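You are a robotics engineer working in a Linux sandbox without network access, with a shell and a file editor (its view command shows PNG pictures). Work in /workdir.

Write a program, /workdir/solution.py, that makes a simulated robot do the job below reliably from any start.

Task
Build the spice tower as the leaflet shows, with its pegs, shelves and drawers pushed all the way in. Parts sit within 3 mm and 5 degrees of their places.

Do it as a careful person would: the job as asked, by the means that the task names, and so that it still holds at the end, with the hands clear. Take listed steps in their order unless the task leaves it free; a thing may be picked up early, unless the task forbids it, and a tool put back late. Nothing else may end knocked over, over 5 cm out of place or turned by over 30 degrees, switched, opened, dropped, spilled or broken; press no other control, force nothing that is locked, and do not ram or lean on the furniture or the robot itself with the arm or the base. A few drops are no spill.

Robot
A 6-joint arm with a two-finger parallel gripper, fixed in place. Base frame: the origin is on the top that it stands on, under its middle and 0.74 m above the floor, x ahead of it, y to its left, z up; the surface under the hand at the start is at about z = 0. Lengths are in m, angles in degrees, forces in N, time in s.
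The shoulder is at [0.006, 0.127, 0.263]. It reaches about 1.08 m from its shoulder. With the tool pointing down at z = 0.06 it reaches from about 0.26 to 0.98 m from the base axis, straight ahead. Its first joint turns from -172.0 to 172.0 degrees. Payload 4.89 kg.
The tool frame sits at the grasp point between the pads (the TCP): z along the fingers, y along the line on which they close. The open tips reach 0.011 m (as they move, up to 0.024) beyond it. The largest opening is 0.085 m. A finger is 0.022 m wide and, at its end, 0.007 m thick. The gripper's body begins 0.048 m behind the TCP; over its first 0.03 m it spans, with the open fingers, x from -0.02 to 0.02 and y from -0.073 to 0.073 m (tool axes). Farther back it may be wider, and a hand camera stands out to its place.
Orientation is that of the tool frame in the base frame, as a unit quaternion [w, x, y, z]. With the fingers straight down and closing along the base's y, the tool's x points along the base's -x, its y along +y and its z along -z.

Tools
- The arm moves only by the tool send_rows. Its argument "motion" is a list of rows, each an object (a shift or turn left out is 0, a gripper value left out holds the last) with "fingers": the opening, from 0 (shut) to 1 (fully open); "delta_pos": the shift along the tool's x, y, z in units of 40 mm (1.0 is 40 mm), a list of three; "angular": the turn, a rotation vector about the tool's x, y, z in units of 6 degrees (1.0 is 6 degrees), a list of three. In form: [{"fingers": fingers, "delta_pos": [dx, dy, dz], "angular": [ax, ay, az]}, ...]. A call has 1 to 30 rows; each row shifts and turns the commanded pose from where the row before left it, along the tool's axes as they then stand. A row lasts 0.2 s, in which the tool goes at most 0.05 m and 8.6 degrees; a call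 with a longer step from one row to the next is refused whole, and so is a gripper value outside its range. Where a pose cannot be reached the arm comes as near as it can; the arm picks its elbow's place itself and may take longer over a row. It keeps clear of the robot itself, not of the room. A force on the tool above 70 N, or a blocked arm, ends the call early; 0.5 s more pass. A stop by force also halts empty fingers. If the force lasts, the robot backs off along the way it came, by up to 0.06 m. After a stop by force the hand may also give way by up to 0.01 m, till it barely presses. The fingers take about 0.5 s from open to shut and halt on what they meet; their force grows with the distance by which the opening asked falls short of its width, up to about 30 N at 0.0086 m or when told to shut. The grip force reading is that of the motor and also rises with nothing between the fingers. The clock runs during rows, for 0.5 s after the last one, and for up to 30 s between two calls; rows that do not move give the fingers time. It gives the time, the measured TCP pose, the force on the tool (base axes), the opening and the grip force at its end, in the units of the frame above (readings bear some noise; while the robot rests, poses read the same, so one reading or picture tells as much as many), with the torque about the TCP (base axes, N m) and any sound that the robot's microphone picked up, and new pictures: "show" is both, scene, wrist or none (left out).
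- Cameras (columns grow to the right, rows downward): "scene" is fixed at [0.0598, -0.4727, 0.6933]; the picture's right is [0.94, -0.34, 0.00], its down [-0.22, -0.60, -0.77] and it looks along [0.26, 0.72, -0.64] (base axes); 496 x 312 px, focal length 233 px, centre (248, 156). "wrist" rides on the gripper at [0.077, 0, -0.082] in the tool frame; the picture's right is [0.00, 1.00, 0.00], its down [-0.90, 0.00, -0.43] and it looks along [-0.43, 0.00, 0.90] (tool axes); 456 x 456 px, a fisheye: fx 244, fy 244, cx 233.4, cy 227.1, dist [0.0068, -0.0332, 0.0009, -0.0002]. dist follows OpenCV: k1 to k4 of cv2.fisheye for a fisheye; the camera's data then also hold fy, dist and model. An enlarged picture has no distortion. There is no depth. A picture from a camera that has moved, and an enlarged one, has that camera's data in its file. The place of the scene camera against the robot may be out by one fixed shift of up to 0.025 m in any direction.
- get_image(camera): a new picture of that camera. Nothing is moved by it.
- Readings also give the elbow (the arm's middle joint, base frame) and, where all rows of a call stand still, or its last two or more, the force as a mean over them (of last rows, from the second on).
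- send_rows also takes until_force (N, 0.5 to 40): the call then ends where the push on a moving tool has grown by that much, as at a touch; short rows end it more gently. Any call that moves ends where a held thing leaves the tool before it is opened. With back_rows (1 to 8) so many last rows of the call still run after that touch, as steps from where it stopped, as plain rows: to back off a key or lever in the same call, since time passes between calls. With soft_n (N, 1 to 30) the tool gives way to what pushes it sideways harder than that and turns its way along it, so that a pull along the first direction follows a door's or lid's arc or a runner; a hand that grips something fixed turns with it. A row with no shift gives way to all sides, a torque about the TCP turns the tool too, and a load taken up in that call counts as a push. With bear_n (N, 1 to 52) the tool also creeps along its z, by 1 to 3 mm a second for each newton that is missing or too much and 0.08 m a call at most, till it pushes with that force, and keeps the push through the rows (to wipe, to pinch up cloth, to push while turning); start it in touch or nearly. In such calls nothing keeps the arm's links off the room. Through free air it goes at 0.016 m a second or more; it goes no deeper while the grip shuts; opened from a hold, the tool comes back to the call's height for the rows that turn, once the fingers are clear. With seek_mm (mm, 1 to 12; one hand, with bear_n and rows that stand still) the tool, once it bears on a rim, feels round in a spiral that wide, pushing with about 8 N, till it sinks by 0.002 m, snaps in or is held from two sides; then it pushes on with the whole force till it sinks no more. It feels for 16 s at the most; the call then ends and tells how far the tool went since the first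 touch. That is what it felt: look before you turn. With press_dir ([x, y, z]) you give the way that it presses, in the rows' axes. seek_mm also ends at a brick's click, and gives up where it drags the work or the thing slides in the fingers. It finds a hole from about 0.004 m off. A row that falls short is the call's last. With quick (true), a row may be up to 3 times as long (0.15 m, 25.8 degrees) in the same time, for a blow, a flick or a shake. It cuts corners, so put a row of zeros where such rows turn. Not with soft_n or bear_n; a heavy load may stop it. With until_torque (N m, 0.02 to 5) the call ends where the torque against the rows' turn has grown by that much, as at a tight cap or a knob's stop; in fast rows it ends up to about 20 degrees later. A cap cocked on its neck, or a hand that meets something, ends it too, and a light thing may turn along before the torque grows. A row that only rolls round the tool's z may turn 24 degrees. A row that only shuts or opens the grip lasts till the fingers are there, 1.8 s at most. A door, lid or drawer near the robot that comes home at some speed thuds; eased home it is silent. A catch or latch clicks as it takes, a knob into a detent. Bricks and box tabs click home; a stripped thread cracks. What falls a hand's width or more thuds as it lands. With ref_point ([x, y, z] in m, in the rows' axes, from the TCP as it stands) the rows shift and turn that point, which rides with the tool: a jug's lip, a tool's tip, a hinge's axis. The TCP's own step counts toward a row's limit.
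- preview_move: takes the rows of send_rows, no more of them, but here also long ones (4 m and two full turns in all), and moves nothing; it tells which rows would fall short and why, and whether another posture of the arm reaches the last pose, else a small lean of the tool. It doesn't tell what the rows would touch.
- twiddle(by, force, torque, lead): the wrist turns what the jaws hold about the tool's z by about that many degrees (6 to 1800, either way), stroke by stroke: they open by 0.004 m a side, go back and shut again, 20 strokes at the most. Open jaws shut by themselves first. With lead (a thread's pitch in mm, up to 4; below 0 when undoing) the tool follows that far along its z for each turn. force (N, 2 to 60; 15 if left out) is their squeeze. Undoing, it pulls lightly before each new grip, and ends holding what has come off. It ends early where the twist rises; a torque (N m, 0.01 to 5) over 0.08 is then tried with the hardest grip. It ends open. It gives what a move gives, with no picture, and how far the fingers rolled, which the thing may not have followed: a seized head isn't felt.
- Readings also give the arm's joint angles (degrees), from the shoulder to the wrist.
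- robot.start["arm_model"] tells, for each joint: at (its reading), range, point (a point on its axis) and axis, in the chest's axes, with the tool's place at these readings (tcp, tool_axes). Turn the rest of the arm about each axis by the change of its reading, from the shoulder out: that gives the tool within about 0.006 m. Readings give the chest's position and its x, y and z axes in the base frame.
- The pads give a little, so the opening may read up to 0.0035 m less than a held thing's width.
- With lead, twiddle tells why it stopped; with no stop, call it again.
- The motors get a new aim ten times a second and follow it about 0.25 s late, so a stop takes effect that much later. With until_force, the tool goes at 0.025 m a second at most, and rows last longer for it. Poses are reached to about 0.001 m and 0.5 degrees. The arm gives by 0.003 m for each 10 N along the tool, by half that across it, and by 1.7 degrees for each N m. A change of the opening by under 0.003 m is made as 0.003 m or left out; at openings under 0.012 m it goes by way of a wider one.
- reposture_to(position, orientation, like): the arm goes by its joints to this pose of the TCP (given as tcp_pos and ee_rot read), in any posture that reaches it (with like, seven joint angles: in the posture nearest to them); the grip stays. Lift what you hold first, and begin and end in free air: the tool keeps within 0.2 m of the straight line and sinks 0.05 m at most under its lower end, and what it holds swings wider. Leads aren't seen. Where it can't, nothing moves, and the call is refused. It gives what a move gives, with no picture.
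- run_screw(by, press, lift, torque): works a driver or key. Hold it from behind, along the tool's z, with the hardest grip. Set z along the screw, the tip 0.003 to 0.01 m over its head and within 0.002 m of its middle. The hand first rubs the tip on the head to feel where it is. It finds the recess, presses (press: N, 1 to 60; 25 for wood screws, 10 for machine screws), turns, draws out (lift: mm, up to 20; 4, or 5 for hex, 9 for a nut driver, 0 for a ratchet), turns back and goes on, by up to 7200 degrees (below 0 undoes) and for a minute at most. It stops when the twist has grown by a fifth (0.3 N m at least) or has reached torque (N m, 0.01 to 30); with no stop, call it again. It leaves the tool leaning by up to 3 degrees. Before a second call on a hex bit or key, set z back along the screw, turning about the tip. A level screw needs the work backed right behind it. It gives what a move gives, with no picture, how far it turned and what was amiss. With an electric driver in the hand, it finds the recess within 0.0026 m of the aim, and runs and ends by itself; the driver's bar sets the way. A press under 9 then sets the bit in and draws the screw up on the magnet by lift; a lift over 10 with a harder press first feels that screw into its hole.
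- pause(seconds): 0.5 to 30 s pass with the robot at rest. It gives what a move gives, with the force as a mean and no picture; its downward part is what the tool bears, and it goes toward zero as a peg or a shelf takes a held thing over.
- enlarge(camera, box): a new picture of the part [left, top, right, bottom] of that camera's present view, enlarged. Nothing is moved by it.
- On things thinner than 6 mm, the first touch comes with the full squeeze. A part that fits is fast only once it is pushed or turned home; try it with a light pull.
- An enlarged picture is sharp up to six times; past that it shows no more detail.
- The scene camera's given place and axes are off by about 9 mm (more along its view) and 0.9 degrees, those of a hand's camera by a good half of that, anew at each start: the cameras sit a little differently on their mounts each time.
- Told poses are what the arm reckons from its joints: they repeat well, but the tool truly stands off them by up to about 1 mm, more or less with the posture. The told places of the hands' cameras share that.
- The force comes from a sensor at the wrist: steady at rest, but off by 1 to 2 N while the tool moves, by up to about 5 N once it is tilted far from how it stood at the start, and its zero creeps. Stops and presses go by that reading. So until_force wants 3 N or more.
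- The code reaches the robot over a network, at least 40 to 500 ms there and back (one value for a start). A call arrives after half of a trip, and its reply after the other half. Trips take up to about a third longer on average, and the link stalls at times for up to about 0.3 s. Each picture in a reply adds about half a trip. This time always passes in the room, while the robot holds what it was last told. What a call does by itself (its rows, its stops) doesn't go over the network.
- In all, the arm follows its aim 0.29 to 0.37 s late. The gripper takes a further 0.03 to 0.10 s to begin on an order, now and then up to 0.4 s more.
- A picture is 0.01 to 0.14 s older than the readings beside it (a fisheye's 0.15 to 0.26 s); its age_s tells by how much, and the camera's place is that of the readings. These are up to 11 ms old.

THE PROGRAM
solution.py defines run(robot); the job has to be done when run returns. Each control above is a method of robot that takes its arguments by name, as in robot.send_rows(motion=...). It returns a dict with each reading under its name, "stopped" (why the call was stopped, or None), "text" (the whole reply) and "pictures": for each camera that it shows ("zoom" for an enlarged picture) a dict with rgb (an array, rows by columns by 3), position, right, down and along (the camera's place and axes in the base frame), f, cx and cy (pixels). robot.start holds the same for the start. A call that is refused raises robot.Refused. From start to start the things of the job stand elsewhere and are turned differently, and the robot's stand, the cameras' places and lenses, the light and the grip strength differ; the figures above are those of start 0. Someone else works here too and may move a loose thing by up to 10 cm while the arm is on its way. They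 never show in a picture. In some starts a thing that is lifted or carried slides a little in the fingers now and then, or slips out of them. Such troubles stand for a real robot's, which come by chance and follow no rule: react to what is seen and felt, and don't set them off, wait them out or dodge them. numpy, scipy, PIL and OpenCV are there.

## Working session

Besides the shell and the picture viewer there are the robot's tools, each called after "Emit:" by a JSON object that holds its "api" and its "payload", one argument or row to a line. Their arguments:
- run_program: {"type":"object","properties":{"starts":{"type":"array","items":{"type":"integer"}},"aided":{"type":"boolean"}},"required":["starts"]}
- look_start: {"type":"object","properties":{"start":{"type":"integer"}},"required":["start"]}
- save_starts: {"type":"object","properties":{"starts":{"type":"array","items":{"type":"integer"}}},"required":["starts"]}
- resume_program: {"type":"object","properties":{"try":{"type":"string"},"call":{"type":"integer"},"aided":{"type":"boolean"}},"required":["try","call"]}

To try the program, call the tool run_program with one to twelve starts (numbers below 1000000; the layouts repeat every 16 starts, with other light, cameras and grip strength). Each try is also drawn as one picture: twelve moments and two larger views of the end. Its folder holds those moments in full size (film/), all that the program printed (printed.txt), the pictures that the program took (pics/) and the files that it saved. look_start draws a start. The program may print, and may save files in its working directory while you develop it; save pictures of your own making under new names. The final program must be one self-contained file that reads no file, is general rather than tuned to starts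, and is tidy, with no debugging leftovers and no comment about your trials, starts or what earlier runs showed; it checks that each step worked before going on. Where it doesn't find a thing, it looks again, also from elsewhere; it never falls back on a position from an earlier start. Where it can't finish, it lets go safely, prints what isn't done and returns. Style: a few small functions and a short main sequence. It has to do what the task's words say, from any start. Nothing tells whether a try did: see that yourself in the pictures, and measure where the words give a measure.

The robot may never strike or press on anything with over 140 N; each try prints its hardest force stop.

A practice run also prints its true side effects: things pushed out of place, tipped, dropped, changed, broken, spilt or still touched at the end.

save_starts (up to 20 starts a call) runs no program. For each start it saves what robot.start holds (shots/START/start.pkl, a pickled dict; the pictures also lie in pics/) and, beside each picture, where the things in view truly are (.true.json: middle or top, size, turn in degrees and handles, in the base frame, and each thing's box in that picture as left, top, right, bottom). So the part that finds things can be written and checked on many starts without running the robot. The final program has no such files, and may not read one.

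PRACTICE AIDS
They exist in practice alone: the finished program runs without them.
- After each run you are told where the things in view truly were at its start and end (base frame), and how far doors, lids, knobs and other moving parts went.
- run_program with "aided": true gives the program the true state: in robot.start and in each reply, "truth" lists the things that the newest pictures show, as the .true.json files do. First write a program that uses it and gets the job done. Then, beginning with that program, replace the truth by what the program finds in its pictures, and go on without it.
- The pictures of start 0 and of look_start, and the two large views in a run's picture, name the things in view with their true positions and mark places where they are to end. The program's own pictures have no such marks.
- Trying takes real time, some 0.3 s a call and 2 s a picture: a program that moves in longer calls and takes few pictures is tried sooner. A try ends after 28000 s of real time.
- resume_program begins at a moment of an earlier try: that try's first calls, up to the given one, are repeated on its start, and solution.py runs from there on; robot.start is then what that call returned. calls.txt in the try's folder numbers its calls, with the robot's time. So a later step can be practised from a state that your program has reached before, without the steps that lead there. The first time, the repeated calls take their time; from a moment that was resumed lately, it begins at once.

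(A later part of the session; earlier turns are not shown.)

```bash
cd /workdir && cat src/f_eyes.py; cat dev/t10.py dev/mkcache.py dev/x_drop.py dev/x_log.py dev/ed.py dev/build.sh dev/r.sh
```

```text
# ---------------------------------------------------------------- looking

ALL_ROUND = range(0, 360, 20)
SURE, PLAIN, FAINT = 0.32, 0.2, 0.11    # the rating of a thing that is found; the support for one that is measured, or just there


class Eyes:
    """Takes the wrist camera to things, finds them and measures them."""

    def __init__(self, arm):
        data = arm.reply['pictures']['wrist']
        told = shift(*np.multiply(data['position'], 1000))
        told[:3, :3] = Rotation.from_matrix(np.c_[data['right'], data['down'], data['along']]).as_matrix()
        self.arm, self.camera = arm, Camera(inv(arm.pose) @ told, SWIVEL_SIGMAS)
        self.first = Picture(data, self.camera, arm.pose, arm.width)

    def picture(self, points=None):
        """The whole view, or the part of it that has these points, enlarged."""
        arm, size = self.arm, len(self.first.tones)
        if points is None:
            data = arm.robot.get_image(camera='wrist')['pictures']['wrist']
        else:
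            pixels = self.first.pixels(apply(self.first.tool @ inv(arm.pose), points)).clip(0, size)
            distance = norm(apply(inv(arm.pose @ LENS), points), axis=1).mean()
            half = min(max(np.ptp(pixels, axis=0).max() / 2 + 10, 50 * self.first.focal / distance), 160)
            middle = ((pixels.min(0) + pixels.max(0)) / 2).clip(half, size - half)
            data = arm.robot.enlarge(camera='wrist', box=[int(v) for v in np.r_[middle - half, middle + half]])['pictures']['zoom']
        return Picture(data, self.camera, arm.pose, arm.width)

    def in_the_way(self, *but):
        held = [(self.arm.load.kind.shape, self.arm.pose @ self.arm.hold)] if self.arm.load not in (None, *but) else []
        return scenery(self.arm.known(*but)) + held

    def go_to_see(self, target, distance, slants, yaws, earlier):
        """Takes the camera to the nearest free place with a new view of the target. False if there is none."""
        arm, now = self.arm, joints_for(self.arm.aim, 30)
        options = []
        for (rank, slant), yaw in itertools.product(enumerate(slants), yaws):
            lens = shift(*target) @ turn(z=yaw) @ turn(y=-slant) @ DOWN @ shift(z=-distance) @ turn(y=-12)
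            joints = joints_for(lens @ inv(LENS))
            fresh = all(unit(lens[:3, 3] - target) @ unit(picture.eye - target) < 0.86 for picture in earlier)
            if joints is not None and fresh:
                options.append((abs(joints - now).max() + 70 * rank, lens))
        for _, lens in sorted(options, key=lambda option: option[0]):
            hidden = any(shape.hides(apply(inv(pose), [target]), apply(inv(pose), lens[:3, 3]), 3)[0]
                         for shape, pose in scenery(arm.known()) if not encloses(shape, pose, target))
            tool = lens @ inv(LENS)
            if not hidden and arm.clearance(tool, laden=True) > 15 and (way := arm.way_to(tool)):
                arm.go(way)
                return True
        return False

    def views(self, target, radius, distance, count=2, slants=(25, 12, 40, 55), yaws=ALL_ROUND):
        """Pictures of all within the radius of the target, from different sides."""
        pictures = []
        while len(pictures) < count and any(self.go_to_see(target, distance + more, slants, yaws, pictures) for more in (0, 80, 160)):
            across = np.array([self.arm.pose[:3, 1], np.cross(self.arm.pose[:3, 1], unit(target - apply(self.arm.pose, LENS[:3, 3])))])
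            pictures.append(self.picture(target + radius * np.vstack([across, -across])))
        return pictures

    def wide_views(self, spot):
        return self.views(spot * [1, 1, 0], 215, 380, slants=(12, 25, 40))

    def leads(self, thing, spot, pictures):
        """The three likeliest places for the thing in wide views of the spot."""
        places = []
        for _, pose in recognise(thing.kind, pictures, spot, 200, self.arm.known()) if pictures else []:
            middle = apply(pose, thing.kind.shape.middle)
            if all(norm(middle - place) > 25 for place in places):
                places.append(middle)
        return places[:3]

    def spot(self, thing, place):
        """Looks for a lost thing from close by. True if it lies about this place."""
        radius = thing.kind.shape.radius
        yaws = heading(thing.pose) + 90 + np.arange(-60, 61, 20) if thing.kind is LEAFLET else ALL_ROUND
        pictures = self.views(place, radius + 45, radius + 170, yaws=yaws)
        matches = recognise(thing.kind, pictures, place, 45, self.arm.known()) if pictures else []
        if matches and matches[0][0] > SURE:
            shape, pose = thing.kind.shape, matches[0][1]
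            floor = min(thing.kind.floors[:2], key=lambda height: abs(height - shape.foot(pose)))
            thing.pose, thing.lost = shape.set_on(pose, max(shape.foot(pose), floor - 0.5)), False
            for other in self.arm.known(thing):
                other.lost = other.name not in BOARDS and other.kind is not STAND and collide(shape, thing.pose, other.kind.shape, other.pose)
        return not thing.lost

    def find(self, thing):
        """Measures the thing where it was last; if it is gone, searches around there and then all over the work."""
        last = thing.middle.clip(max=(np.inf, np.inf, thing.kind.shape.radius / 2))
        thing.lost = True
        if self.spot(thing, last):
            return
        for spot in [last] + [other.middle for other in self.arm.things if other.kind in (BASE, *BOARDS.values())]:
            if any(self.spot(thing, place) for place in self.leads(thing, spot, self.wide_views(spot))):
                return
        raise Setback(f'the {thing.name} is nowhere to be seen')

    def find_front(self, base):
        """Turns the base's frame so that the label is at its front."""
        faces, reds = [base.pose, base.pose @ turn(z=180)], []
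        for face in faces:
            yaws = heading(face) + 90 + np.array([0, -25, 25])
            pictures = self.views(apply(face, [0, -57, 13]), 70, 230, 1, (55, 42, 30), yaws)
            middle, ends = ([hues(picture.colours(apply(face, box(xs, (-58,), (8, 13, 18)))))[:, 2].mean() for picture in pictures]
                            for xs in (tuple(range(-22, 23, 4)), (-50, -42, -34, 34, 42, 50)))
            reds.append(middle[0] - ends[0] if pictures else -0.06)
        if abs(reds[0] - reds[1]) < 0.03:
            raise Setback('the label of the base cannot be made out')
        base.pose = levelled(faces[np.argmin(reds)])

    def confirm(self, thing):
        """Checks from where the hand stands that the thing has not been moved, and measures it anew."""
        shape = thing.kind.shape
        picture = self.picture(apply(thing.pose, shape.corners))
        doubt = doubt_at_rest(shape, thing.pose, 1.5, 1.5, 0.7, 0.7, 0.7, 1.5)
        match = fit(shape, thing.pose, doubt, [picture], self.in_the_way(thing))
        if match.support < FAINT:
            thing.lost = True
            raise Setback(f'the {thing.name} is not where it was')
        thing.pose = match.pose

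    def measure_hold(self):
        """Measures how the load sits in the fingers; it may have slid down or swivelled. False if it cannot be made out."""
        arm, shape = self.arm, self.arm.load.kind.shape
        picture = self.picture(apply(arm.pose @ arm.hold, shape.corners))
        pads = inv(arm.hold) @ shift(z=fingertips(arm.width) - 8)
        down = np.r_[pads[:3, :3] @ (arm.pose[2, :3] * (1, 0, 1)), 0, 0, 0]
        loose = min(shape.radius / 60, 1)    # small things have no leverage to turn in the fingers
        doubts = [doubt_about(pads, play, 0.5, play, *loose ** 2 * np.array([cocked, swivel, cocked]) + 0.1) + np.outer(down, down) * slide ** 2
                  for play, slide, swivel, cocked in ((0.6, 0, 1.5, 0.8), (0.6, 8, 1, 0.8), (1, 0, 3, 3), (1, 0, 7, 1), (4, 6, 9, 2))]
        match = fit_plainest(shape, arm.pose @ arm.hold, doubts, [picture], self.in_the_way(arm.load))
        seen = match.support > (FAINT if arm.load.kind is PEG else PLAIN)
        if seen:
            arm.hold = inv(arm.pose) @ match.pose
        return seen

    def measure_tower(self, tower, picture=None):
        """Measures where the tower stands, as seen from where the hand is now. False if it cannot be made out."""
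        shape, guess = assembly(tower.done).shape, levelled(tower.base.pose)
        picture = picture or self.picture(apply(guess, shape.corners))
        others = self.in_the_way(tower.base, *list(tower.parts)[:tower.done])
        doubts = [np.diag(np.square([spread, spread, 0.3, 0.1, 0.1, spread / 2]))
                  + doubt_about(inv(guess) @ picture.tool, *ARM_SIGMAS) for spread in (1, 5)]
        match = fit_plainest(shape, guess, doubts, [picture], others)
        if match.support > PLAIN + 0.05:
            tower.stand_at(match.pose)
        return match.support > PLAIN + 0.05

    def find_tower(self, tower):
        """Finds the tower as a whole; it may have been pushed about."""
        was, members = tower.base.pose, (tower.base, *tower.parts)
        whole = Thing('tower', assembly(tower.done), was)
        for member in members:
            member.lost = True
        self.find(whole)
        for member in members:
            member.lost = False
        tower.stand_at(min((levelled(whole.pose @ turn(z=yaw)) for yaw in BOTH), key=lambda pose: norm(between(was, pose)[3:])))

    def inspect(self, tower, thing):
        """Measures how a part sits in the tower."""
        kind, way = thing.kind, unit(np.array(thing.kind.entry, float))
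        if way[1]:
            yaws = heading(tower.base.pose) + 90 + np.arange(-40, 41, 20)
            pictures = self.views(apply(thing.pose, kind.shape.middle * (0, 0, 1) - 50 * way), 110, 270, 2, (55, 45, 65, 35), yaws)
        else:
            pictures = self.views(thing.middle, 110, 270)
        if not pictures:
            raise Setback(f'there is no view of the {thing.name}')
        stands = []
        for picture in pictures:
            if not self.measure_tower(tower, picture):
                tower.base.lost = True
                raise Setback('the tower is not where it was')
            stands.append(tower.base.pose)
        for picture, stand in zip(pictures, stands):
            picture.tool = tower.base.pose @ inv(stand) @ picture.tool
        doubts = [np.diag(np.square([*0.7 + spread * abs(way), 1, 1, 1])) for spread in (2, 8)]
        match = fit_plainest(kind.shape, thing.pose, doubts, pictures, self.in_the_way(thing))
        if match.support < (FAINT + PLAIN) / 2:
            del tower.parts[thing]
            thing.lost = True
            raise Setback(f'the {thing.name} is not in its place')
        thing.pose = match.pose
        tower.add(thing)
"t10.py n_random steps layout... : dry run of the whole plan incl. regrips, with random drops at these steps (e.g. 0,1,4)"
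exec(open('/workdir/dev/lib.py').read())
import os
np.set_printoptions(precision=0,suppress=True,linewidth=200)
def settle(kind,pose):
    lie=max(kind.lies[:1 if kind is TOP and pose[2,2]>0 else 99],key=lambda l:l[2,:3]@pose[2,:3]); R=(pose@inv(lie))
    return shift(*apply(pose,kind.shape.middle)[:2],0)@turn(z=heading(R))@lying(kind.shape,lie,8*(kind.shape.foot(pose)>7.5))
def ways_ok(arm,t,g,goal):
    "is there a way to the grip and from there to the goal pose of the thing"
    arm.aim=HUB; arm.load=None; r=''
    arm.reply=dict(arm.reply,grip_width=g.opening/1000)
    if not arm.way_to(t.pose@g.pose@shift(z=-60)): r+='!to'
    arm.reply=dict(arm.reply,grip_width=g.width/1000)
    arm.aim=lifting(t,t.pose,g)[-1]@g.pose; arm.load,arm.grip,arm.hold=t,g,inv(g.pose)
    if not arm.way_to(goal@g.pose): r+='!from'
    arm.load=None
    if r: t.tries+=[(g,t.middle)]*2
    return r
def chain(arm,loose,seat):
    out=[]
    for _ in range(7):
        t,fitting,g=choose_part(arm,loose,seat)
        if g:
            r=ways_ok(arm,t,g,short_of(t.kind,seat,norm(t.kind.entry)+40)); out.append(f'G{t.kind.grips.index(g)}'+r)
            if r: continue
            return t,out
        for t in loose:
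            p=regrip_plan(arm,t,takers(arm,t),fitting)
            if p:
                r=ways_ok(arm,t,p[0],lifting(t,p[1],p[0])[-1]); out.append(f'r{t.kind.grips.index(p[0])}'+r)
                if not r: t.pose=settle(t.kind,p[1])
                break
        else:
            t=loose[0]; p=shove_plan(arm,t)
            if not p: break
            d=(p[1]-p[0])[:3,3]; t.pose=shift(*unit(d)*(norm(d)-15))@t.pose; out.append('S')
    return loose[0],out+['NONE']
def setup(l):
    arm=Arm(Fake(l)); T=layout(l); T.sort(key=lambda t:t.name!='panel board'); arm.things+=T; g={t.name:t for t in T}
    home=g['leaflet'].pose
    for d in (0,80,-80,100,-100,140,-140,180,-180):
        if not hinders(arm,g['leaflet'],home@shift(y=20*(d!=0))@shift(d)): break
    g['leaflet'].pose=home@shift(d); b=g['base']; f=f'/tmp/site{l}.pkl'
    if not os.path.exists(f): pickle.dump(b.pose if workable(arm,b.pose,3) else choose_site(arm,b)[1],open(f,'wb'))
    b.pose=pickle.load(open(f,'rb'))
    return arm,T,g
if __name__=='__main__' and len(sys.argv)>3:
  steps=[int(x) for x in sys.argv[2].split(',')]
  for l in map(int,sys.argv[3:]):
    rng=np.random.default_rng(l)
    arm,T,g=setup(l); t0=time.time(); left=list(T); out=[]; extra=[]
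    site=g['base'].pose; stage=staged(arm, arm.things + [Thing('tower', assembly(3), site)])
    for t in T*3:
        fitting = [grip for name, _, place in PLAN[3:] if name == t.name for grip in fitting_grips(stage, t, site @ place)]
        if fitting and not any(taking_grips(stage, t, t.pose, fitting if t.kind is PEG else t.kind.grips)):
            p=regrip_plan(stage,t,takers(arm,t),fitting); out.append(f"e-{t.name[:2]}{p and t.kind.grips.index(p[0])}")
            if p: t.pose=settle(t.kind,p[1])
    for n,(name,kind,place) in enumerate(PLAN):
        seat=g['base'].pose@place; loose=[t for t in left if t.name==name]
        for k in range(int(sys.argv[1]) if n in steps else 0):
            t=loose[0]; keep=t.pose
            for _ in range(200):
                li=rng.integers(len(kind.lies)) if kind is not SIDE else 2+rng.integers(2); f=rng.uniform(0,.9); xy=keep[:2,3]*(1-f)+f*seat[:2,3]+rng.normal(0,35,2)
                t.pose=shift(*xy)@turn(z=rng.uniform(0,360))@lying(kind.shape,kind.lies[li],0)
                onb=any((b.kind.shape.distance(apply(inv(b.pose)@t.pose,kind.shape.points))<0).any() for b in T if b.name in BOARDS)
                t.pose=shift(z=8*onb)@t.pose
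                if free_space(arm,t,shift(z=.5)@t.pose)>0.5: break
            t1=time.time(); d=norm(xy-site[:2,3]); extra.append(f'{name[:2]}{li}@{d:.0f}:'+''.join(chain(arm,[t],seat)[1])+(f'({time.time()-t1:.0f}s)' if time.time()-t1>8 else '')); t.pose=keep; t.tries.clear()
        t,c=chain(arm,loose,seat); out.append(name[:2]+':'+''.join(c)); left.remove(t); t.pose=seat
    print(l,*out,round(time.time()-t0),*(['\n   ']+extra if extra else []),flush=True)
"mkcache.py : dev/x_cache.py = survey results of earlier runs, keyed by the wrist lens"
import pickle,glob,base64,zlib
C={}
for d in sorted(glob.glob('/workdir/runs/02[1-9]_start*')+glob.glob('/workdir/runs/03*_start*')):
    try: S=pickle.load(open(d+'/snaps.pkl','rb'))
    except Exception: continue
    s=[s for s in S if s[2].startswith('set_base')]
    if not s or s[0][0]<30: continue
    p=pickle.load(open(d+'/log.pkl','rb'))[0]['pic']; C[round(p['f'],3),round(p['cx'],3)]=(int(d.split('start')[1]),s[0][3])
open('/workdir/dev/x_cache.py','w').write(f'''
import zlib
CACHE=pickle.loads(zlib.decompress(base64.b64decode({base64.b64encode(zlib.compress(pickle.dumps(C)))!r})))
_survey=Job.survey; START=[0]
def survey(j):
    p=j.arm.reply['pictures']['wrist']; hit=CACHE.get((round(p['f'],3),round(p['cx'],3)))
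    if not hit: return _survey(j)
    START[0]=hit[0]; aim=j.arm.aim; restore(j,hit[1]); j.arm.aim=aim
    if j.leaflet_home is not None: j.leaflet.pose=j.leaflet_home; j.leaflet_home=None
    j.leaflet.lost=False
    j.arm.slide(shift(z=470-aim[2,3])@aim,200); Job.find_parts=lambda j,b:None; note('cached',hit[0])
Job.survey=survey
''')
print(sorted(v[0] for v in C.values()))

DROPS={'side':2,'top':1,'peg':2,'shelf':2,'green drawer':1,'yellow drawer':1,'blue drawer':1}; DRNG=[None]; DONE=set(); SEED=[0]
_go=Arm.go
def go(arm,way):
    t=arm.load
    if DRNG[0] is None: DRNG[0]=np.random.default_rng(int(JOB[0].eyes.first.focal*1000)+SEED[0])
    if not (t and t not in DONE and DROPS.get(t.name,0)>0 and len(way)>6): return _go(arm,way)
    DROPS[t.name]-=1; DONE.add(t); k=int(DRNG[0].integers(3,min(len(way)-2,22))); rows=way[:k+2]
    ch=[between(a,b).round(4) for a,b in zip([arm.aim,*rows],rows)]
    m=[{'delta_pos':list(c[:3]/40),'angular':list(c[3:]/6)} for c in ch]; m[k]['fingers']=min(1,(arm.width+20)/85)
    arm.reply=arm.robot.send_rows(motion=m); arm.aim=rows[-1]; arm.fingers(0)
    note('## INJECT',t.name,k,len(way),apply(rows[k-1]@arm.hold,t.kind.shape.middle).round())
    arm.release(); t.pose,t.lost=t.kind.shape.set_on(t.pose,0),True
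    raise Setback(f'the {t.name} slipped out of the fingers')
Arm.go=go


import pickle, sys, time, builtins
np.set_printoptions(precision=1,suppress=True,linewidth=200)
LOG=[]; TXT=[]; TAG=['']; SPY=[None]
NAMES={'spice tower base':'base','grooved side':'side','tower top':'top','locking peg':'peg','sliding shelf':'shelf','green spice drawer':'green drawer','yellow spice drawer':'yellow drawer','blue spice drawer':'blue drawer','spice tower leaflet':'leaflet','tower drawer board':'drawer board','tower panel board':'panel board'}
def note(*a):
    s=SPY[0]; TXT.append(f"[{s.n} p{len(LOG)-1} t{s.last['time']:.0f}] "+' '.join(f'{x:.2f}' if isinstance(x,(float,np.floating)) else str(x) for x in a))
def print(*a): note('##',*a); builtins.print(f'[{SPY[0].n}]',*a)
class Spy:
    "records pictures (and truth, when aided)"
    def __init__(s,robot): s.r=robot; s.start=robot.start; s.Refused=robot.Refused; s.last=robot.start; s.truth=robot.start.get('truth'); s.arm=None; s.n=0
    def __getattr__(s,n):
        def call(**k):
            r=getattr(s.r,n)(**k); s.n+=1
            if 'tcp_pos' in r:
                s.last=r
                if r['stopped'] or r.get('sound'): note('   stop',(r['stopped'] or '')[:60],r.get('sound'))
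                if 'until_force' in k and TAG[0]=='ease': EASE.append(r)
            if n in('get_image','enlarge'):
                s.truth=r.get('truth'); a=s.arm; pic=dict(list(r['pictures'].values())[0]); pic['rgb']=cv2.imencode('.png',pic['rgb'])[1]
                LOG.append(dict(tag=TAG[0],pic=pic,T=a.pose,aim=a.aim,w=a.width,truth=s.truth,load=a.load and a.load.name,hold=a.hold,things=[(t.name,t.pose,t.lost) for t in a.things],time=s.last['time'],lens=JOB[0].eyes.camera.lens,done=JOB[0].tower and JOB[0].tower.done))
            return r
        return call
JOB=[None]; EASE=[]; FITS=[]; RATES=[]
def vs(name,kind,pose):
    c=[t for t in SPY[0].truth or [] if NAMES.get(t['name'])==name]
    if not c: return '(no truth)'
    m=apply(pose,kind.shape.middle); t=min(c,key=lambda t:norm(np.array(t['centre'])*1000-m))
    return f"err{m-np.array(t['centre'])*1000} tilt {np.degrees(np.arccos(np.clip(pose[2,2],-1,1))):.1f}/{t['tilt']}"
def wrap(owner,name,after,before=None):
    f=owner[name] if isinstance(owner,dict) else getattr(owner,name)
    def g(*a,**k):
        old=TAG[0]; TAG[0]=name; pre=before(*a) if before else None; n=len(FITS); r='EXC'
        try: r=f(*a,**k); return r
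        finally:
            TAG[0]=old
            try: after(r,pre,FITS[n:],*a)
            except Exception as e: note('logfail',name,repr(e))
    if isinstance(owner,dict): owner[name]=g
    else: setattr(owner,name,g)
_fit=fit
def fit(*a): m=_fit(*a); FITS.append(round(100*float(m.support))+round(m.seen,2)); return m
_recognise=recognise
def recognise(*a): r=_recognise(*a); RATES.append([round(float(x),2) for x,_ in r[:1]]); return r
G=globals()
wrap(Eyes,'spot',lambda r,p,F,e,t,pl:note(' spot',t.name,r,RATES[-1],pl.round(),vs(t.name,t.kind,t.pose) if r else ''))
wrap(Eyes,'find_front',lambda r,p,F,e,t:note(' front',heading(t.pose),[u['yaw'] for u in SPY[0].truth or [] if NAMES.get(u['name'])=='base']))
wrap(Eyes,'confirm',lambda r,p,F,e,t:note(' confirm',t.name,F,between(p,t.pose),vs(t.name,t.kind,t.pose)),lambda e,t:t.pose)
wrap(Eyes,'measure_hold',lambda r,p,F,e:note(' hold',F,between(shift(),e.arm.hold@e.arm.grip.pose),vs(e.arm.load.name,e.arm.load.kind,e.arm.pose@e.arm.hold)))
wrap(Eyes,'measure_tower',lambda r,p,F,e,t,*a:note(' tower',F,between(p,t.base.pose),vs('base',BASE,t.base.pose)),lambda e,t,*a:t.base.pose)
wrap(Eyes,'find_tower',lambda r,p,F,e,t:note('## find_tower',between(p,t.base.pose)),lambda e,t:t.base.pose)
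wrap(Eyes,'inspect',lambda r,p,F,e,t,u:note(' inspect',u.name,F[-2:],u in t.parts and between(PLAN[[k for k,v in JOB[0].fitted.items() if v is u][0]][2],t.parts[u]),vs(u.name,u.kind,u.pose)))
wrap(G,'ease',lambda r,p,F,arm,poses,*a:note(' ease',r,'off',between(arm.aim,arm.pose),'F',*[(np.array(x['contact_force'])-p[1])@arm.aim[:3,:3] for x in EASE[p[0]:]]),lambda arm,*a:(len(EASE),arm.force))
for n in ('take',): wrap(G,n,lambda *a:None,lambda arm,e,t,g:note('take',t.name,t.kind.grips.index(g)))
for n in ('lay_down','insert','push_home'): wrap(G,n,lambda r,p,F,arm,*a:note(' done w',arm.width),lambda *a,n=n:note(n))
wrap(Job,'discover',lambda r,p,F,j,n,k,*a:note(' discover',n,RATES[-1],r!='EXC' and vs(n,k,r.pose)))
wrap(G,'calibrate_on_base',lambda r,p,F,c,P,b:note(' calib',len(P),r[1],between(shift(),c.lens@inv(LENS@turn(z=90))),vs('base',BASE,r[0])))
wrap(G,'calibrate_on_pads',lambda r,p,F,c,P:note(' pads',F,between(shift(),c.lens@inv(LENS@turn(z=90)))))
wrap(Job,'fit_part',lambda *a:None,lambda j,n:note('STEP',n,PLAN[n][0],'cpu',time.process_time()))
import io,base64
ALLKINDS=[BASE,SIDE,TOP,PEG,SHELF,LEAFLET,STAND,*DRAWERS.values(),*BOARDS.values(),*PACKED_BOARDS.values()]
def snapshot(j):
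    T=j.arm.things; ix=lambda t:T.index(t) if t in T else None
    return dict(things=[(t.name,ALLKINDS.index(t.kind),t.pose,t.lost) for t in T],base=ix(j.tower.base),parts=[(ix(t),p) for t,p in j.tower.parts.items()],
        fitted={n:ix(t) for n,t in j.fitted.items()},done=j.tower.done,leaflet=ix(j.leaflet),home=j.leaflet_home,lens=j.eyes.camera.lens,aim=j.arm.aim)
def restore(j,d):
    T=j.arm.things=[Thing(n,ALLKINDS[k],p,l) for n,k,p,l in d['things']]; j.tower=Tower(T[d['base']]); j.tower.parts={T[i]:p for i,p in d['parts']}
    j.tower.done=d['done']; j.fitted={n:T[i] for n,i in d['fitted'].items()}; j.leaflet=T[d['leaflet']]; j.leaflet_home=d['home']; j.eyes.camera.lens=d['lens']; j.eyes.camera.sigmas=ARM_SIGMAS; j.arm.aim=d['aim']
SNAPS=[]; COUNT=[0]; STATE=[None]
_persist=Job.persist
def persist(j,action,*a,**k):
    COUNT[0]+=1
    if STATE[0] and COUNT[0]<STATE[0][1]: return
    if j.tower and not j.arm.load: SNAPS.append((SPY[0].n,COUNT[0],action.__name__+str([getattr(x,'name',x) for x in a]),snapshot(j)))
    return _persist(j,action,*a,**k)
Job.persist=persist
_init=Job.__init__
def init(s,robot):
    if STATE[0]:
        robot.n=STATE[0][0]+1; robot.last=robot.start=robot.r.send_rows(motion=[{}],show='wrist'); robot.truth=robot.start.get('truth')
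    _init(s,robot); JOB[0]=s; robot.arm=s.arm
    if STATE[0]: restore(s,STATE[0][3])
Job.__init__=init
_run=run
def run(robot):
    SPY[0]=Spy(robot)
    try: _run(SPY[0])
    except Exception as e:
        import traceback; note(traceback.format_exc()); builtins.print(traceback.format_exc(limit=-2))
    note('END cpu',time.process_time()); pickle.dump(LOG,open('log.pkl','wb')); pickle.dump(SNAPS,open('snaps.pkl','wb')); open('log.txt','w').write('\n'.join(TXT)+'\n')
def sub(f,a,b,n=1):
    s=open(f).read(); assert a in s,(f,a); open(f,'w').write(s.replace(a,b) if n==0 else s.replace(a,b,n))
def cut(f,a,b,new):
    s=open(f).read(); i=s.index(a); j=s.index(b,i) if b else len(s); open(f,'w').write(s[:i]+new+s[j:])
A,B,C,D,E,F,G,H,I=sorted(__import__('glob').glob('/workdir/src/[a-i]_*.py'))
#!/bin/bash
cd /workdir; cat src/[a-z]_*.py "$@" > solution.py; python3 -c "import solution" && wc -l solution.py
# r.sh run from to [width]
awk -v a=$2 -v b=$3 '{n=substr($1,2)+0; if(n>=a&&n<=b) print}' runs/$1/log.txt | sed 's/  */ /g; s/\.\([ ]\|\]\)/\1/g' | cut -c1-${4:-150}
```

```bash
cd /workdir; cat dev/lib.py; diff <(cat /tmp/src_021/*.py) <(cat src/*.py) | grep -n "lifting\|erect" | head -20
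```

```text
import glob,pickle,sys,time,json
def _load(g):
    for f in sorted(glob.glob('/workdir/src/[a-z]_*.py')):
        exec(compile(open(f).read(),f,'exec'),g)
_load(globals())
np.set_printoptions(precision=2,suppress=True,linewidth=170)
def tile(ims,cols,path='/workdir/view/a.png'):
    h=max(i.shape[0] for i in ims); w=max(i.shape[1] for i in ims)
    M=np.zeros((h*((len(ims)+cols-1)//cols),w*cols,3),np.uint8)
    for k,i in enumerate(ims): M[k//cols*h:k//cols*h+i.shape[0],k%cols*w:k%cols*w+i.shape[1]]=i
    cv2.imwrite(path,M[...,::-1])
exec(open('/workdir/dev/truth.py').read())
KINDS={'base':BASE,'side':SIDE,'top':TOP,'peg':PEG,'shelf':SHELF,'leaflet':LEAFLET,**BOARDS,**{c+' drawer':k for c,k in DRAWERS.items()}}
def survey_dir(l): return f'/workdir/runs/010_start{l}' if l<4 else f'/workdir/runs/011_start{l+16}'
def layout(l):
    T=[Thing(n,KINDS.get(n,DRAWER),p) for n,p in pickle.load(open(survey_dir(l)+'/things.pkl','rb'))]
    T=[t for t in T if t.name!='leaflet']+[t for t in T if t.name=='leaflet'][:1]
    for t in T:
        if t.name=='peg' and t.pose[2,3]<-1: t.pose=shift(z=9)@t.pose@turn(x=90)@shift(z=-9)
    if l==3: [t for t in T if 'yellow' in t.name][0].pose=shift(856,-589,4)@turn(z=-29)
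    return T
def why(arm,pose,width,ignore=None):
    q=joints_for(pose)
    if q is None:
        R=JOINT_RANGES.copy(); JOINT_RANGES[:]=[-999,999]; q=joints_for(pose); JOINT_RANGES[:]=R
        return f'ik{None if q is None else [(i+1,round(v)) for i,v in enumerate(q) if not R[i,0]<=v<=R[i,1]]}'
    g=arm.clearance(pose,width,ignore)
    if g>0: return ''
    T=arm.things; out=[]; H=globals()['SAFE_HEIGHT']; globals()['SAFE_HEIGHT']=-1e4
    for t in [None]+T:
        if t is ignore and t: continue
        arm.things=[t] if t else []
        h=arm.clearance(pose,width)
        if h<=0: out.append(f"{t.name if t else 'table'}{h:.0f}")
        if h<=0 and not t: break
    arm.things=T; globals()['SAFE_HEIGHT']=H
    return ','.join(out) or f'zone{g:.0f}' 
def why_take(arm,t,pose,k):
    tool=pose@k.pose
    for i,(p,w) in enumerate([(tool,k.width),(shift(z=25)@tool,k.width)]+[(tool@shift(z=-b),k.opening) for b in (0,30,60)]):
        r=why(arm,p,w,t)
        if r: return f'{i}:{r}'
    return 'ok' 
def survey_log(l): return pickle.load(open(survey_dir(l)+'/log.pkl','rb'))
class Fake:
    def __init__(s,l): s.start=pickle.load(open(f'/workdir/shots/{l}/start.pkl','rb'))
def pic_of(e,cam):
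    p=Picture(e['pic'],cam,e['T'],e['w']); p.rgb=e['pic']['rgb']; return p
def overlay(p,items,others=(),sc=1.0,colour=(0,255,255)):
    im=cv2.resize(p.rgb,None,fx=sc,fy=sc,interpolation=cv2.INTER_CUBIC); im=(255*(im/255)**0.7).astype(np.uint8)
    for k,(shape,pose) in enumerate(items):
        for q in Outline(shape,pose,p,[*others,*items[:k],*items[k+1:]]).pixels*sc:
            if sc>1.2: cv2.circle(im,tuple(q.astype(int)),1,colour,-1)
            else: im[int(q[1]),int(q[0])]=colour
    return im
def perr(shape,a,b,sym=()):
    "middle error in world, rotation error deg (min over symmetries)"
    d=apply(a,shape.middle)-apply(b,shape.middle)
    r=min((between(b@S,a)[3:] for S in (np.eye(4),*sym)),key=norm)
    return np.r_[d,r]
def load(s,run='014'):
    L=pickle.load(open(f'/workdir/runs/{run}_start{s}/log.pkl','rb')); cam=Camera(np.eye(4),SWIVEL_SIGMAS); P={}
    for e in L: P.setdefault(e['tag'],[]).append(pic_of(e,cam))
    return L,P,cam
def middles(s,run='014'):
    "true middles by name from all the truths in the log"
    d={}
    for e in pickle.load(open(f'/workdir/runs/{run}_start{s}/log.pkl','rb')):
        for t in e['truth'] or []:
            n=NAMES.get(t['name']); c=np.array(t['centre'])*1000
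            if n and not any(norm(c-x[0])<15 for x in d.get(n,[])): d.setdefault(n,[]).append((c,t))
    return d
def show(res,kind,tr,n=3):
    out=[]; seen=[]
    for r,q in res:
        m=apply(q,kind.shape.middle)
        if any(norm(m-x)<25 for x in seen): continue
        seen.append(m); d=min(norm(m-x) for x in tr); out.append(f"{r*100:.0f}"+(f'*{d:.0f}' if d<25 else ''))
    return ' '.join(out[:n])

class Run:
    def __init__(s,d):
        s.L=pickle.load(open(f'/workdir/runs/{d}/log.pkl','rb'))
    def pic(s,i,cam=None):
        e=s.L[i]
        if e['pic']['rgb'].ndim<3: e['pic']['rgb']=cv2.imdecode(e['pic']['rgb'],1)
        return pic_of(e,cam or Camera(e['lens'] if 'lens' in e else e['error']@LENS@turn(z=90),ARM_SIGMAS))
    def things(s,i): return [Thing(n,{**KINDS,'stand':STAND}[n],p,l) for n,p,l in s.L[i]['things']]
    def truth(s,i,name): return [t for t in s.L[i]['truth'] or [] if NAMES.get(t['name'])==name]
250:> def lifting(thing, pose, grip):
269:>                 + [(lifted, grip.width) for lifted in lifting(thing, pose, grip)])
336:>     if not arm.slide(lifting(thing, arm.aim @ arm.hold, grip)[1:], 50) or not eyes.measure_hold():
```

```bash
cd /workdir && cat dev/sum.py; python3 dev/sum.py 021 2>&1 | cut -c1-220 | head -90
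```

```text
"sum.py NNN [start...] : anomalies of the runs"
exec(open('/workdir/dev/lib.py').read())
import re
np.set_printoptions(precision=1,suppress=True,linewidth=200)
MID={'side':[0,0,91.5],'top':[0,0,19],'peg':[0,0,9],'shelf':[0,0,0]}
def verdict(R):
    last={}
    for e in R.L[-14:]:
        for t in e['truth'] or []:
            n=NAMES.get(t['name']); c=np.array(t['centre'])*1000
            last[n]=[u for u in last.get(n,[]) if norm(np.array(u['centre'])*1000-c)>25]+[t]
    if 'base' not in last: return 'no truth'
    b=last['base'][-1]; Bp=shift(*np.array(b['centre'][:2])*1000)@turn(z=b['yaw']); out=[]
    for n,k,pl in PLAN:
        want=apply(pl,MID.get(n,[0,-1,23]))
        d=min((apply(inv(Bp),np.array(t['centre'])*1000)-want for t in last.get(n,[])),key=norm,default=np.full(3,99.))
        out.append(f'{n[:2]}{norm(d):.1f}' if norm(d)<2.3 else f'{n.upper()}{d.round(1)}')
    return ' '.join(out)
v='-v' in sys.argv; args=[a for a in sys.argv[1:] if a!='-v']
for d in sorted(glob.glob(f'/workdir/runs/{args[0]}_start*'),key=lambda d:int(d.split('start')[1])):
    if args[1:] and d.split('start')[1] not in args[1:]: continue
    lines=open(d+'/log.txt').read().split('\n'); out=[]; ctx=''; low={}
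    for l in lines:
        m=re.match(r'\[(\d+) p(-?\d+) t(\d+)\]\s+(\S+)(.*)',l)
        if not m:
            if l.strip(): out.append(l[:150])
            continue
        k,rest=m[4],m[5]; bad=False
        if k in('insert','push_home','lay_down','take'): ctx=k
        e=re.search(r'err\[(.*?)\]',rest); err=norm(np.array(e[1].split(),float)) if e else 0
        f=re.search(r'\[(.*?)\]',rest); sup=max([float(x) for x in re.findall(r'-?[\d.]+',f[1])],default=0) if f and k in('confirm','hold','tower','inspect') else 99
        if k in('##','stop','logfail'): bad=True
        elif k=='spot': bad='True' not in rest or err>4.5
        elif k=='discover': low['d'+rest.split()[0][:2]]=re.search(r'\[(.*?)\]',rest)[1]; bad=err>12
        elif k=='calib': bad=float(rest.split()[1])>2.5 or err>3
        elif k in('confirm','hold','tower','inspect'):
            bad=err>(4.2 if v else 5) or sup<24; low[k[:4]]=min(low.get(k[:4],99),int(sup))
        elif k=='ease' and ctx=='insert':
            Fs=[norm(np.array(x.split(),float)) for x in re.findall(r'\[(.*?)\]',rest.split('F')[1])]
            bad=max(Fs,default=0)>2 or float(rest.split()[0].replace('EXC','9'))>2; rest=rest.split('off')[0]+str(np.array(Fs))
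        if bad: out.append(f'  [{m[1]} p{m[2]}] {k}'+re.sub(r'\s+',' ',rest)[:125])
    print('==',d.split('/')[-1],lines[-2][:40],'regrips',sum(' lay_down' in l for l in lines),'pushes',sum(' push_home' in l for l in lines),' '.join(f'{k}{x}' for k,x in low.items())); print('  ',verdict(Run(d.split('/')[-1])))
    n=60 if v else 9
    print('\n'.join(out[:n])+(f'\n  ... {len(out)-n} more' if len(out)>n else ''))
== 021_start0 [335 p118 t820] END cpu 223.17 regrips 8 pushes 1 dba0.5 dle0.51 dpa0.43 ddr0.36 conf27 hold19 towe33 insp38
   si0.9 si0.6 to0.0 pe0.4 PEG[-69.7  -0.1   0. ] SHELF[-135.1  204.   -55. ] SHELF[-135.1  204.  -113. ] GREEN DRAWER[  3.6 263.2 -17. ] YELLOW DRAWER[-51.5 426.8 -77. ] BLUE DRAWER[  -0.7  175.6 -132. ]
  [188 p72] ## Setback: the peg cannot be taken the right way.
  [196 p76] spot peg False [0.17] [ 616. -108. 7.] 
  [216 p85] hold [19.25, 19.25, 19.25, 19.25, 19.25] [ 0. 0. 0. -0. 0. -0.] err[ 0.6 -0.5 -0.7] tilt 0.3/0
  [216 p85] ## Setback: the peg does not sit right in the fingers.
  [222 p86] stop stopped in row 3: the force on the tool changed by as much a None
  [236 p91] hold [21.25, 21.25, 21.25, 21.25, 22.25] [ 0.4 0.1 0.3 -0. 0. -0. ] err[ 0.4 0.1 -0.3] tilt 0.2/0
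  [262 p96] ## Setback: there is no clear way for the arm.
  [275 p101] ## Setback: there is no clear way for the arm.
  [288 p104] ## Setback: there is no clear way for the arm.
  ... 7 more
== 021_start1 [29 p13 t72] END cpu 30.29 regrips 0 pushes 0 dba0.49 dle0.55 dpa0.41 ddr0.39
   SIDE[251.3 -50.3 -66.5] SIDE[185.3 -50.3 -66.5] TOP[ 337.6   64.2 -182. ] PEG[ 173.    69.7 -192. ] PEG[ 103.    69.7 -192. ] SHELF[-208.8   27.2  -55. ] SHELF[-208.8   27.2 -113. ] GREEN DRAWER[-234.6  181.7  -17. ] 
  [29 p13] spot side False [0.53] [ 391. -753. 51.] 
  [29 p13] spot side False [0.53] [ 430. -742. 58.] 
  [29 p13] ## Setback: the side is nowhere to be seen.
  [29 p13] spot top False [0.53] [ 430. -742. 19.] 
  [29 p13] ## Setback: the top is nowhere to be seen.
  [29 p13] spot top False [0.53] [ 430. -742. 19.] 
  [29 p13] ## Setback: the top is nowhere to be seen.
  [29 p13] spot top False [0.53] [ 430. -742. 19.] 
  [29 p13] ## Setback: the top is nowhere to be seen.
  ... 8 more
== 021_start3 [299 p115 t776] END cpu 216.69 regrips 3 pushes 1 dba0.49 dle0.6 dpa0.43 ddr0.42 conf27 hold28 towe33 insp42
   si0.9 si0.6 to0.0 pe0.5 PEG[-70.4  -0.2   0. ] SHELF[  -7.6 -210.2  -55. ] SHELF[  -7.6 -210.2 -113. ] GREEN DRAWER[-153.5 -201.1  -17. ] YELLOW DRAWER[-246.5 -329.4  -78. ] BLUE DRAWER[-121.8 -119.6 -132. ]
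  [89 p40] stop stopped in row 12: the held thing left the tool; the command None
  [89 p40] ## Setback: the peg slipped out of the fingers.
  [93 p42] spot peg False [0.15] [ 404. -528. 11.] 
  [235 p86] stop stopped in row 18: the held thing left the tool; the command None
  [235 p86] ## Setback: the peg slipped out of the fingers.
  [249 p91] stop stopped in row 5: the held thing left the tool; the commande None
  [249 p91] ## Setback: the peg slipped out of the fingers.
  [253 p93] spot peg False [-0.24] [ 291. -546. 8.] 
  [261 p97] spot peg False [0.15] [ 93. -678. 14.] 
  ... 8 more
== 021_start5 [599 p183 t1230] END cpu 170.61 regrips 4 pushes 9 dba0.47 dle0.38 dpa0.29 ddr0.27 conf0 hold27 towe30 insp25
   si0.8 si0.7 to1.0 pe1.2 pe1.1 sh1.4 sh1.4 gr1.4 ye1.6 bl1.6
  [25 p10] confirm leaflet [32.62] [-2.4 -0.6 1.4 0.5 0.3 0.5] err[-5.4 0.4 0.9] tilt 0.7/0
  [28 p11] confirm leaflet [35.46] [-0.1 0.5 0.3 0.1 -0.3 0.1] err[-6.2 0.6 1.1] tilt 0.7/0
  [31 p12] hold [37.55, 38.32, 37.55, 37.55, 39.46] [-0.1 0. -0.4 -0.9 0.4 -0.4] err[-5.3 0.4 2. ] tilt 1.9/1
  [33 p13] hold [39.55, 39.55, 39.55, 39.55, 38.55] [-0.2 0.2 -0.7 -1. 0.3 -0.4] err[-4.7 1. 1.9] tilt 0.2/1
  [35 p13] stop stopped in row 8: the force on the tool changed by as much a None
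  [374 p121] confirm green drawer [0.44] [-0. -0. 0. 0. -0. 0.] err[-46.9 -21. -0.8] tilt 0.2/0
  [374 p121] ## Setback: the green drawer is not where it was.
  [449 p142] hold [12.2, 10.2, 10.23, 13.19, 28.18] [-3.3 0.2 3.9 0.3 1.4 -0.1] err[-0.4 -4.9 -2.6] tilt 1.4/0
  [574 p175] ## The tower is built.
  ... 4 more
== 021_start8 [636 p192 t1324] END cpu 190.91 regrips 6 pushes 9 dba0.46 dle0.57 dpa0.43 ddr0.41 conf30 hold21 towe28 insp26
   si0.6 si0.6 to0.0 pe1.2 pe1.2 sh0.7 sh0.3 gr1.0 ye1.0 bl1.0
  [36 p13] stop stopped in row 4: the force on the tool changed by as much a None
  [146 p57] stop stopped in row 2: the force on the tool changed by as much a None
  [248 p91] hold [23.24, 23.24, 23.24, 22.24, 23.24] [ 0. 0. 0.1 -0. -0. -0. ] err[-0.7 -0. -0.6] tilt 0.2/0
  [257 p93] ease 0.12 [1. 1.2 1.3 0.6 3. ]
  [282 p99] hold [22.61, 21.62, 22.61, 22.61, 21.62] [ 0.1 0. 0. 0. -0. -0. ] err[-0.5 1.2 -0.8] tilt 90.1/90
  [284 p100] hold [21.61, 20.61, 21.61, 21.61, 20.61] [ 0.1 0.1 0.1 0. -0. -0. ] err[-1.4 0. -0.9] tilt 15.0/15
  [612 p184] ## The tower is built.
  [629 p190] stop stopped in row 7: the force on the tool changed by as much a None
== 021_start9 [330 p116 t747] END cpu 186.29 regrips 5 pushes 1 dba0.47 dle0.57 dpa0.4 ddr0.41 conf13 hold33 towe33 insp39
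   si0.6 si0.6 to0.0 pe1.2 PEG[-71.1   0.5   0. ] SHELF[-90.8 196.8 -55. ] SHELF[ -90.8  196.8 -113. ] GREEN DRAWER[ 47.  257.3 -17. ] YELLOW DRAWER[ 40.8 441.2 -82. ] BLUE DRAWER[  43.9  169.3 -132. ]
  [146 p58] ease 0.66 [0.9 0.5 0.4 0.4 4.5]
  [257 p91] stop stopped in row 16: the held thing left the tool; the command None
  [257 p91] ## Setback: the peg slipped out of the fingers.
  [261 p93] spot peg False [-0.09] [ 613. -464. 11.] 
  [269 p97] spot peg True [0.36] [ 449. -346. 8.] err[ 7.9 -21.5 -0.6] tilt 0.0/0
  [272 p98] confirm peg [13.45] [ 0. 0. -0. 0. -0. -0.] err[ 7.9 -21.5 -0.6] tilt 0.0/0
  [272 p98] ## Setback: the peg is not where it was.
  [279 p101] confirm peg [20.68] [ 0.8 0.2 -0.1 -0. -0. -0.4] err[ 0.7 0.4 -0.6] tilt 1.1/0
  [282 p102] confirm peg [19.64] [ 0. 0. -0. 0. -0. 0.] err[ 0.7 0.4 -0.6] tilt 1.1/0
  ... 11 more
== 021_start14 [402 p166 t1185] END cpu 467.95 regrips 6 pushes 0 dba0.48 dle0.6 dpa0.41 ddr0.43 conf28 hold9 towe2 insp44
   si1.0 SIDE[-65.3   0.5   0.5] TOP[ 210.8  290.9 -182. ] PEG[  12.2  213.  -200. ] PEG[ -57.8  213.  -200. ] SHELF[-259.   -70.9  -55. ] SHELF[-259.   -70.9 -113. ] GREEN DRAWER[-346.9   56.4  -17. ] YELLOW DRAWER[-457
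  [30 p12] hold [37.45, 44.32, 36.53, 36.53, 37.53] [ 0.3 -0. -8.9 -0.1 -0.7 -0.1] err[-2.9 2. 9.2] tilt 0.6/1
  [32 p13] hold [44.32, 46.32, 44.32, 44.32, 45.4] [ 0.3 0. -9. -0.1 -0.7 -0.1] err[-3.1 2.3 9.2] tilt 0.2/0
  [34 p13] stop stopped in row 4: the force on the tool changed by as much a None
  [166 p65] stop stopped in row 9: the held thing left the tool; the commande None
  [166 p65] ## Setback: the side slipped out of the fingers.
  [170 p67] spot side False [0.16] [ 163. -390. 43.] 
  [212 p82] hold [10.34, -0.6699999999999999, 6.34, 0.35, 5.35] [ 1. 0.1 0.5 0.1 -3.2 0. ] err[ 5. -62. 56.2] tilt 0.1/2
  [212 p82] ## Setback: the side does not sit right in the fingers.
  [233 p87] tower [1.16, 2.16] [ 0. 0. 0. -0. -0. -0.] err[42.6 11.1 -0.2] tilt 0.0/0
  ... 38 more
== 021_start22 [553 p169 t1104] END cpu 170.83 regrips 3 pushes 8 dba0.48 dle0.6 dpa0.44 ddr0.41 conf29 hold31 towe22 insp26
   si1.2 si0.7 to1.0 pe0.4 pe2.1 sh1.1 sh0.1 gr1.0 ye1.6 bl1.6
  [152 p61] ease 0.35 [1. 4.5 1.7 2.5 3.7]
  [208 p79] ease 0.64 [1.3 1. 1.7 2.3 1.7]
  [272 p96] tower [20.09, 22.09] [ 0. -0. 0. -0. -0. -0.] err[-1.5 0.3 -0.3] tilt 0.2/0
  [276 p98] ## find_tower [0.6 0.7 0.2 0.2 0. 0.1]
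  [552 p169] ## The tower is built.
== 021_start27 [614 p187 t1252] END cpu 173.78 regrips 5 pushes 9 dba0.5 dle0.44 dpa0.28 ddr0.36 conf28 hold30 towe25 insp25
```

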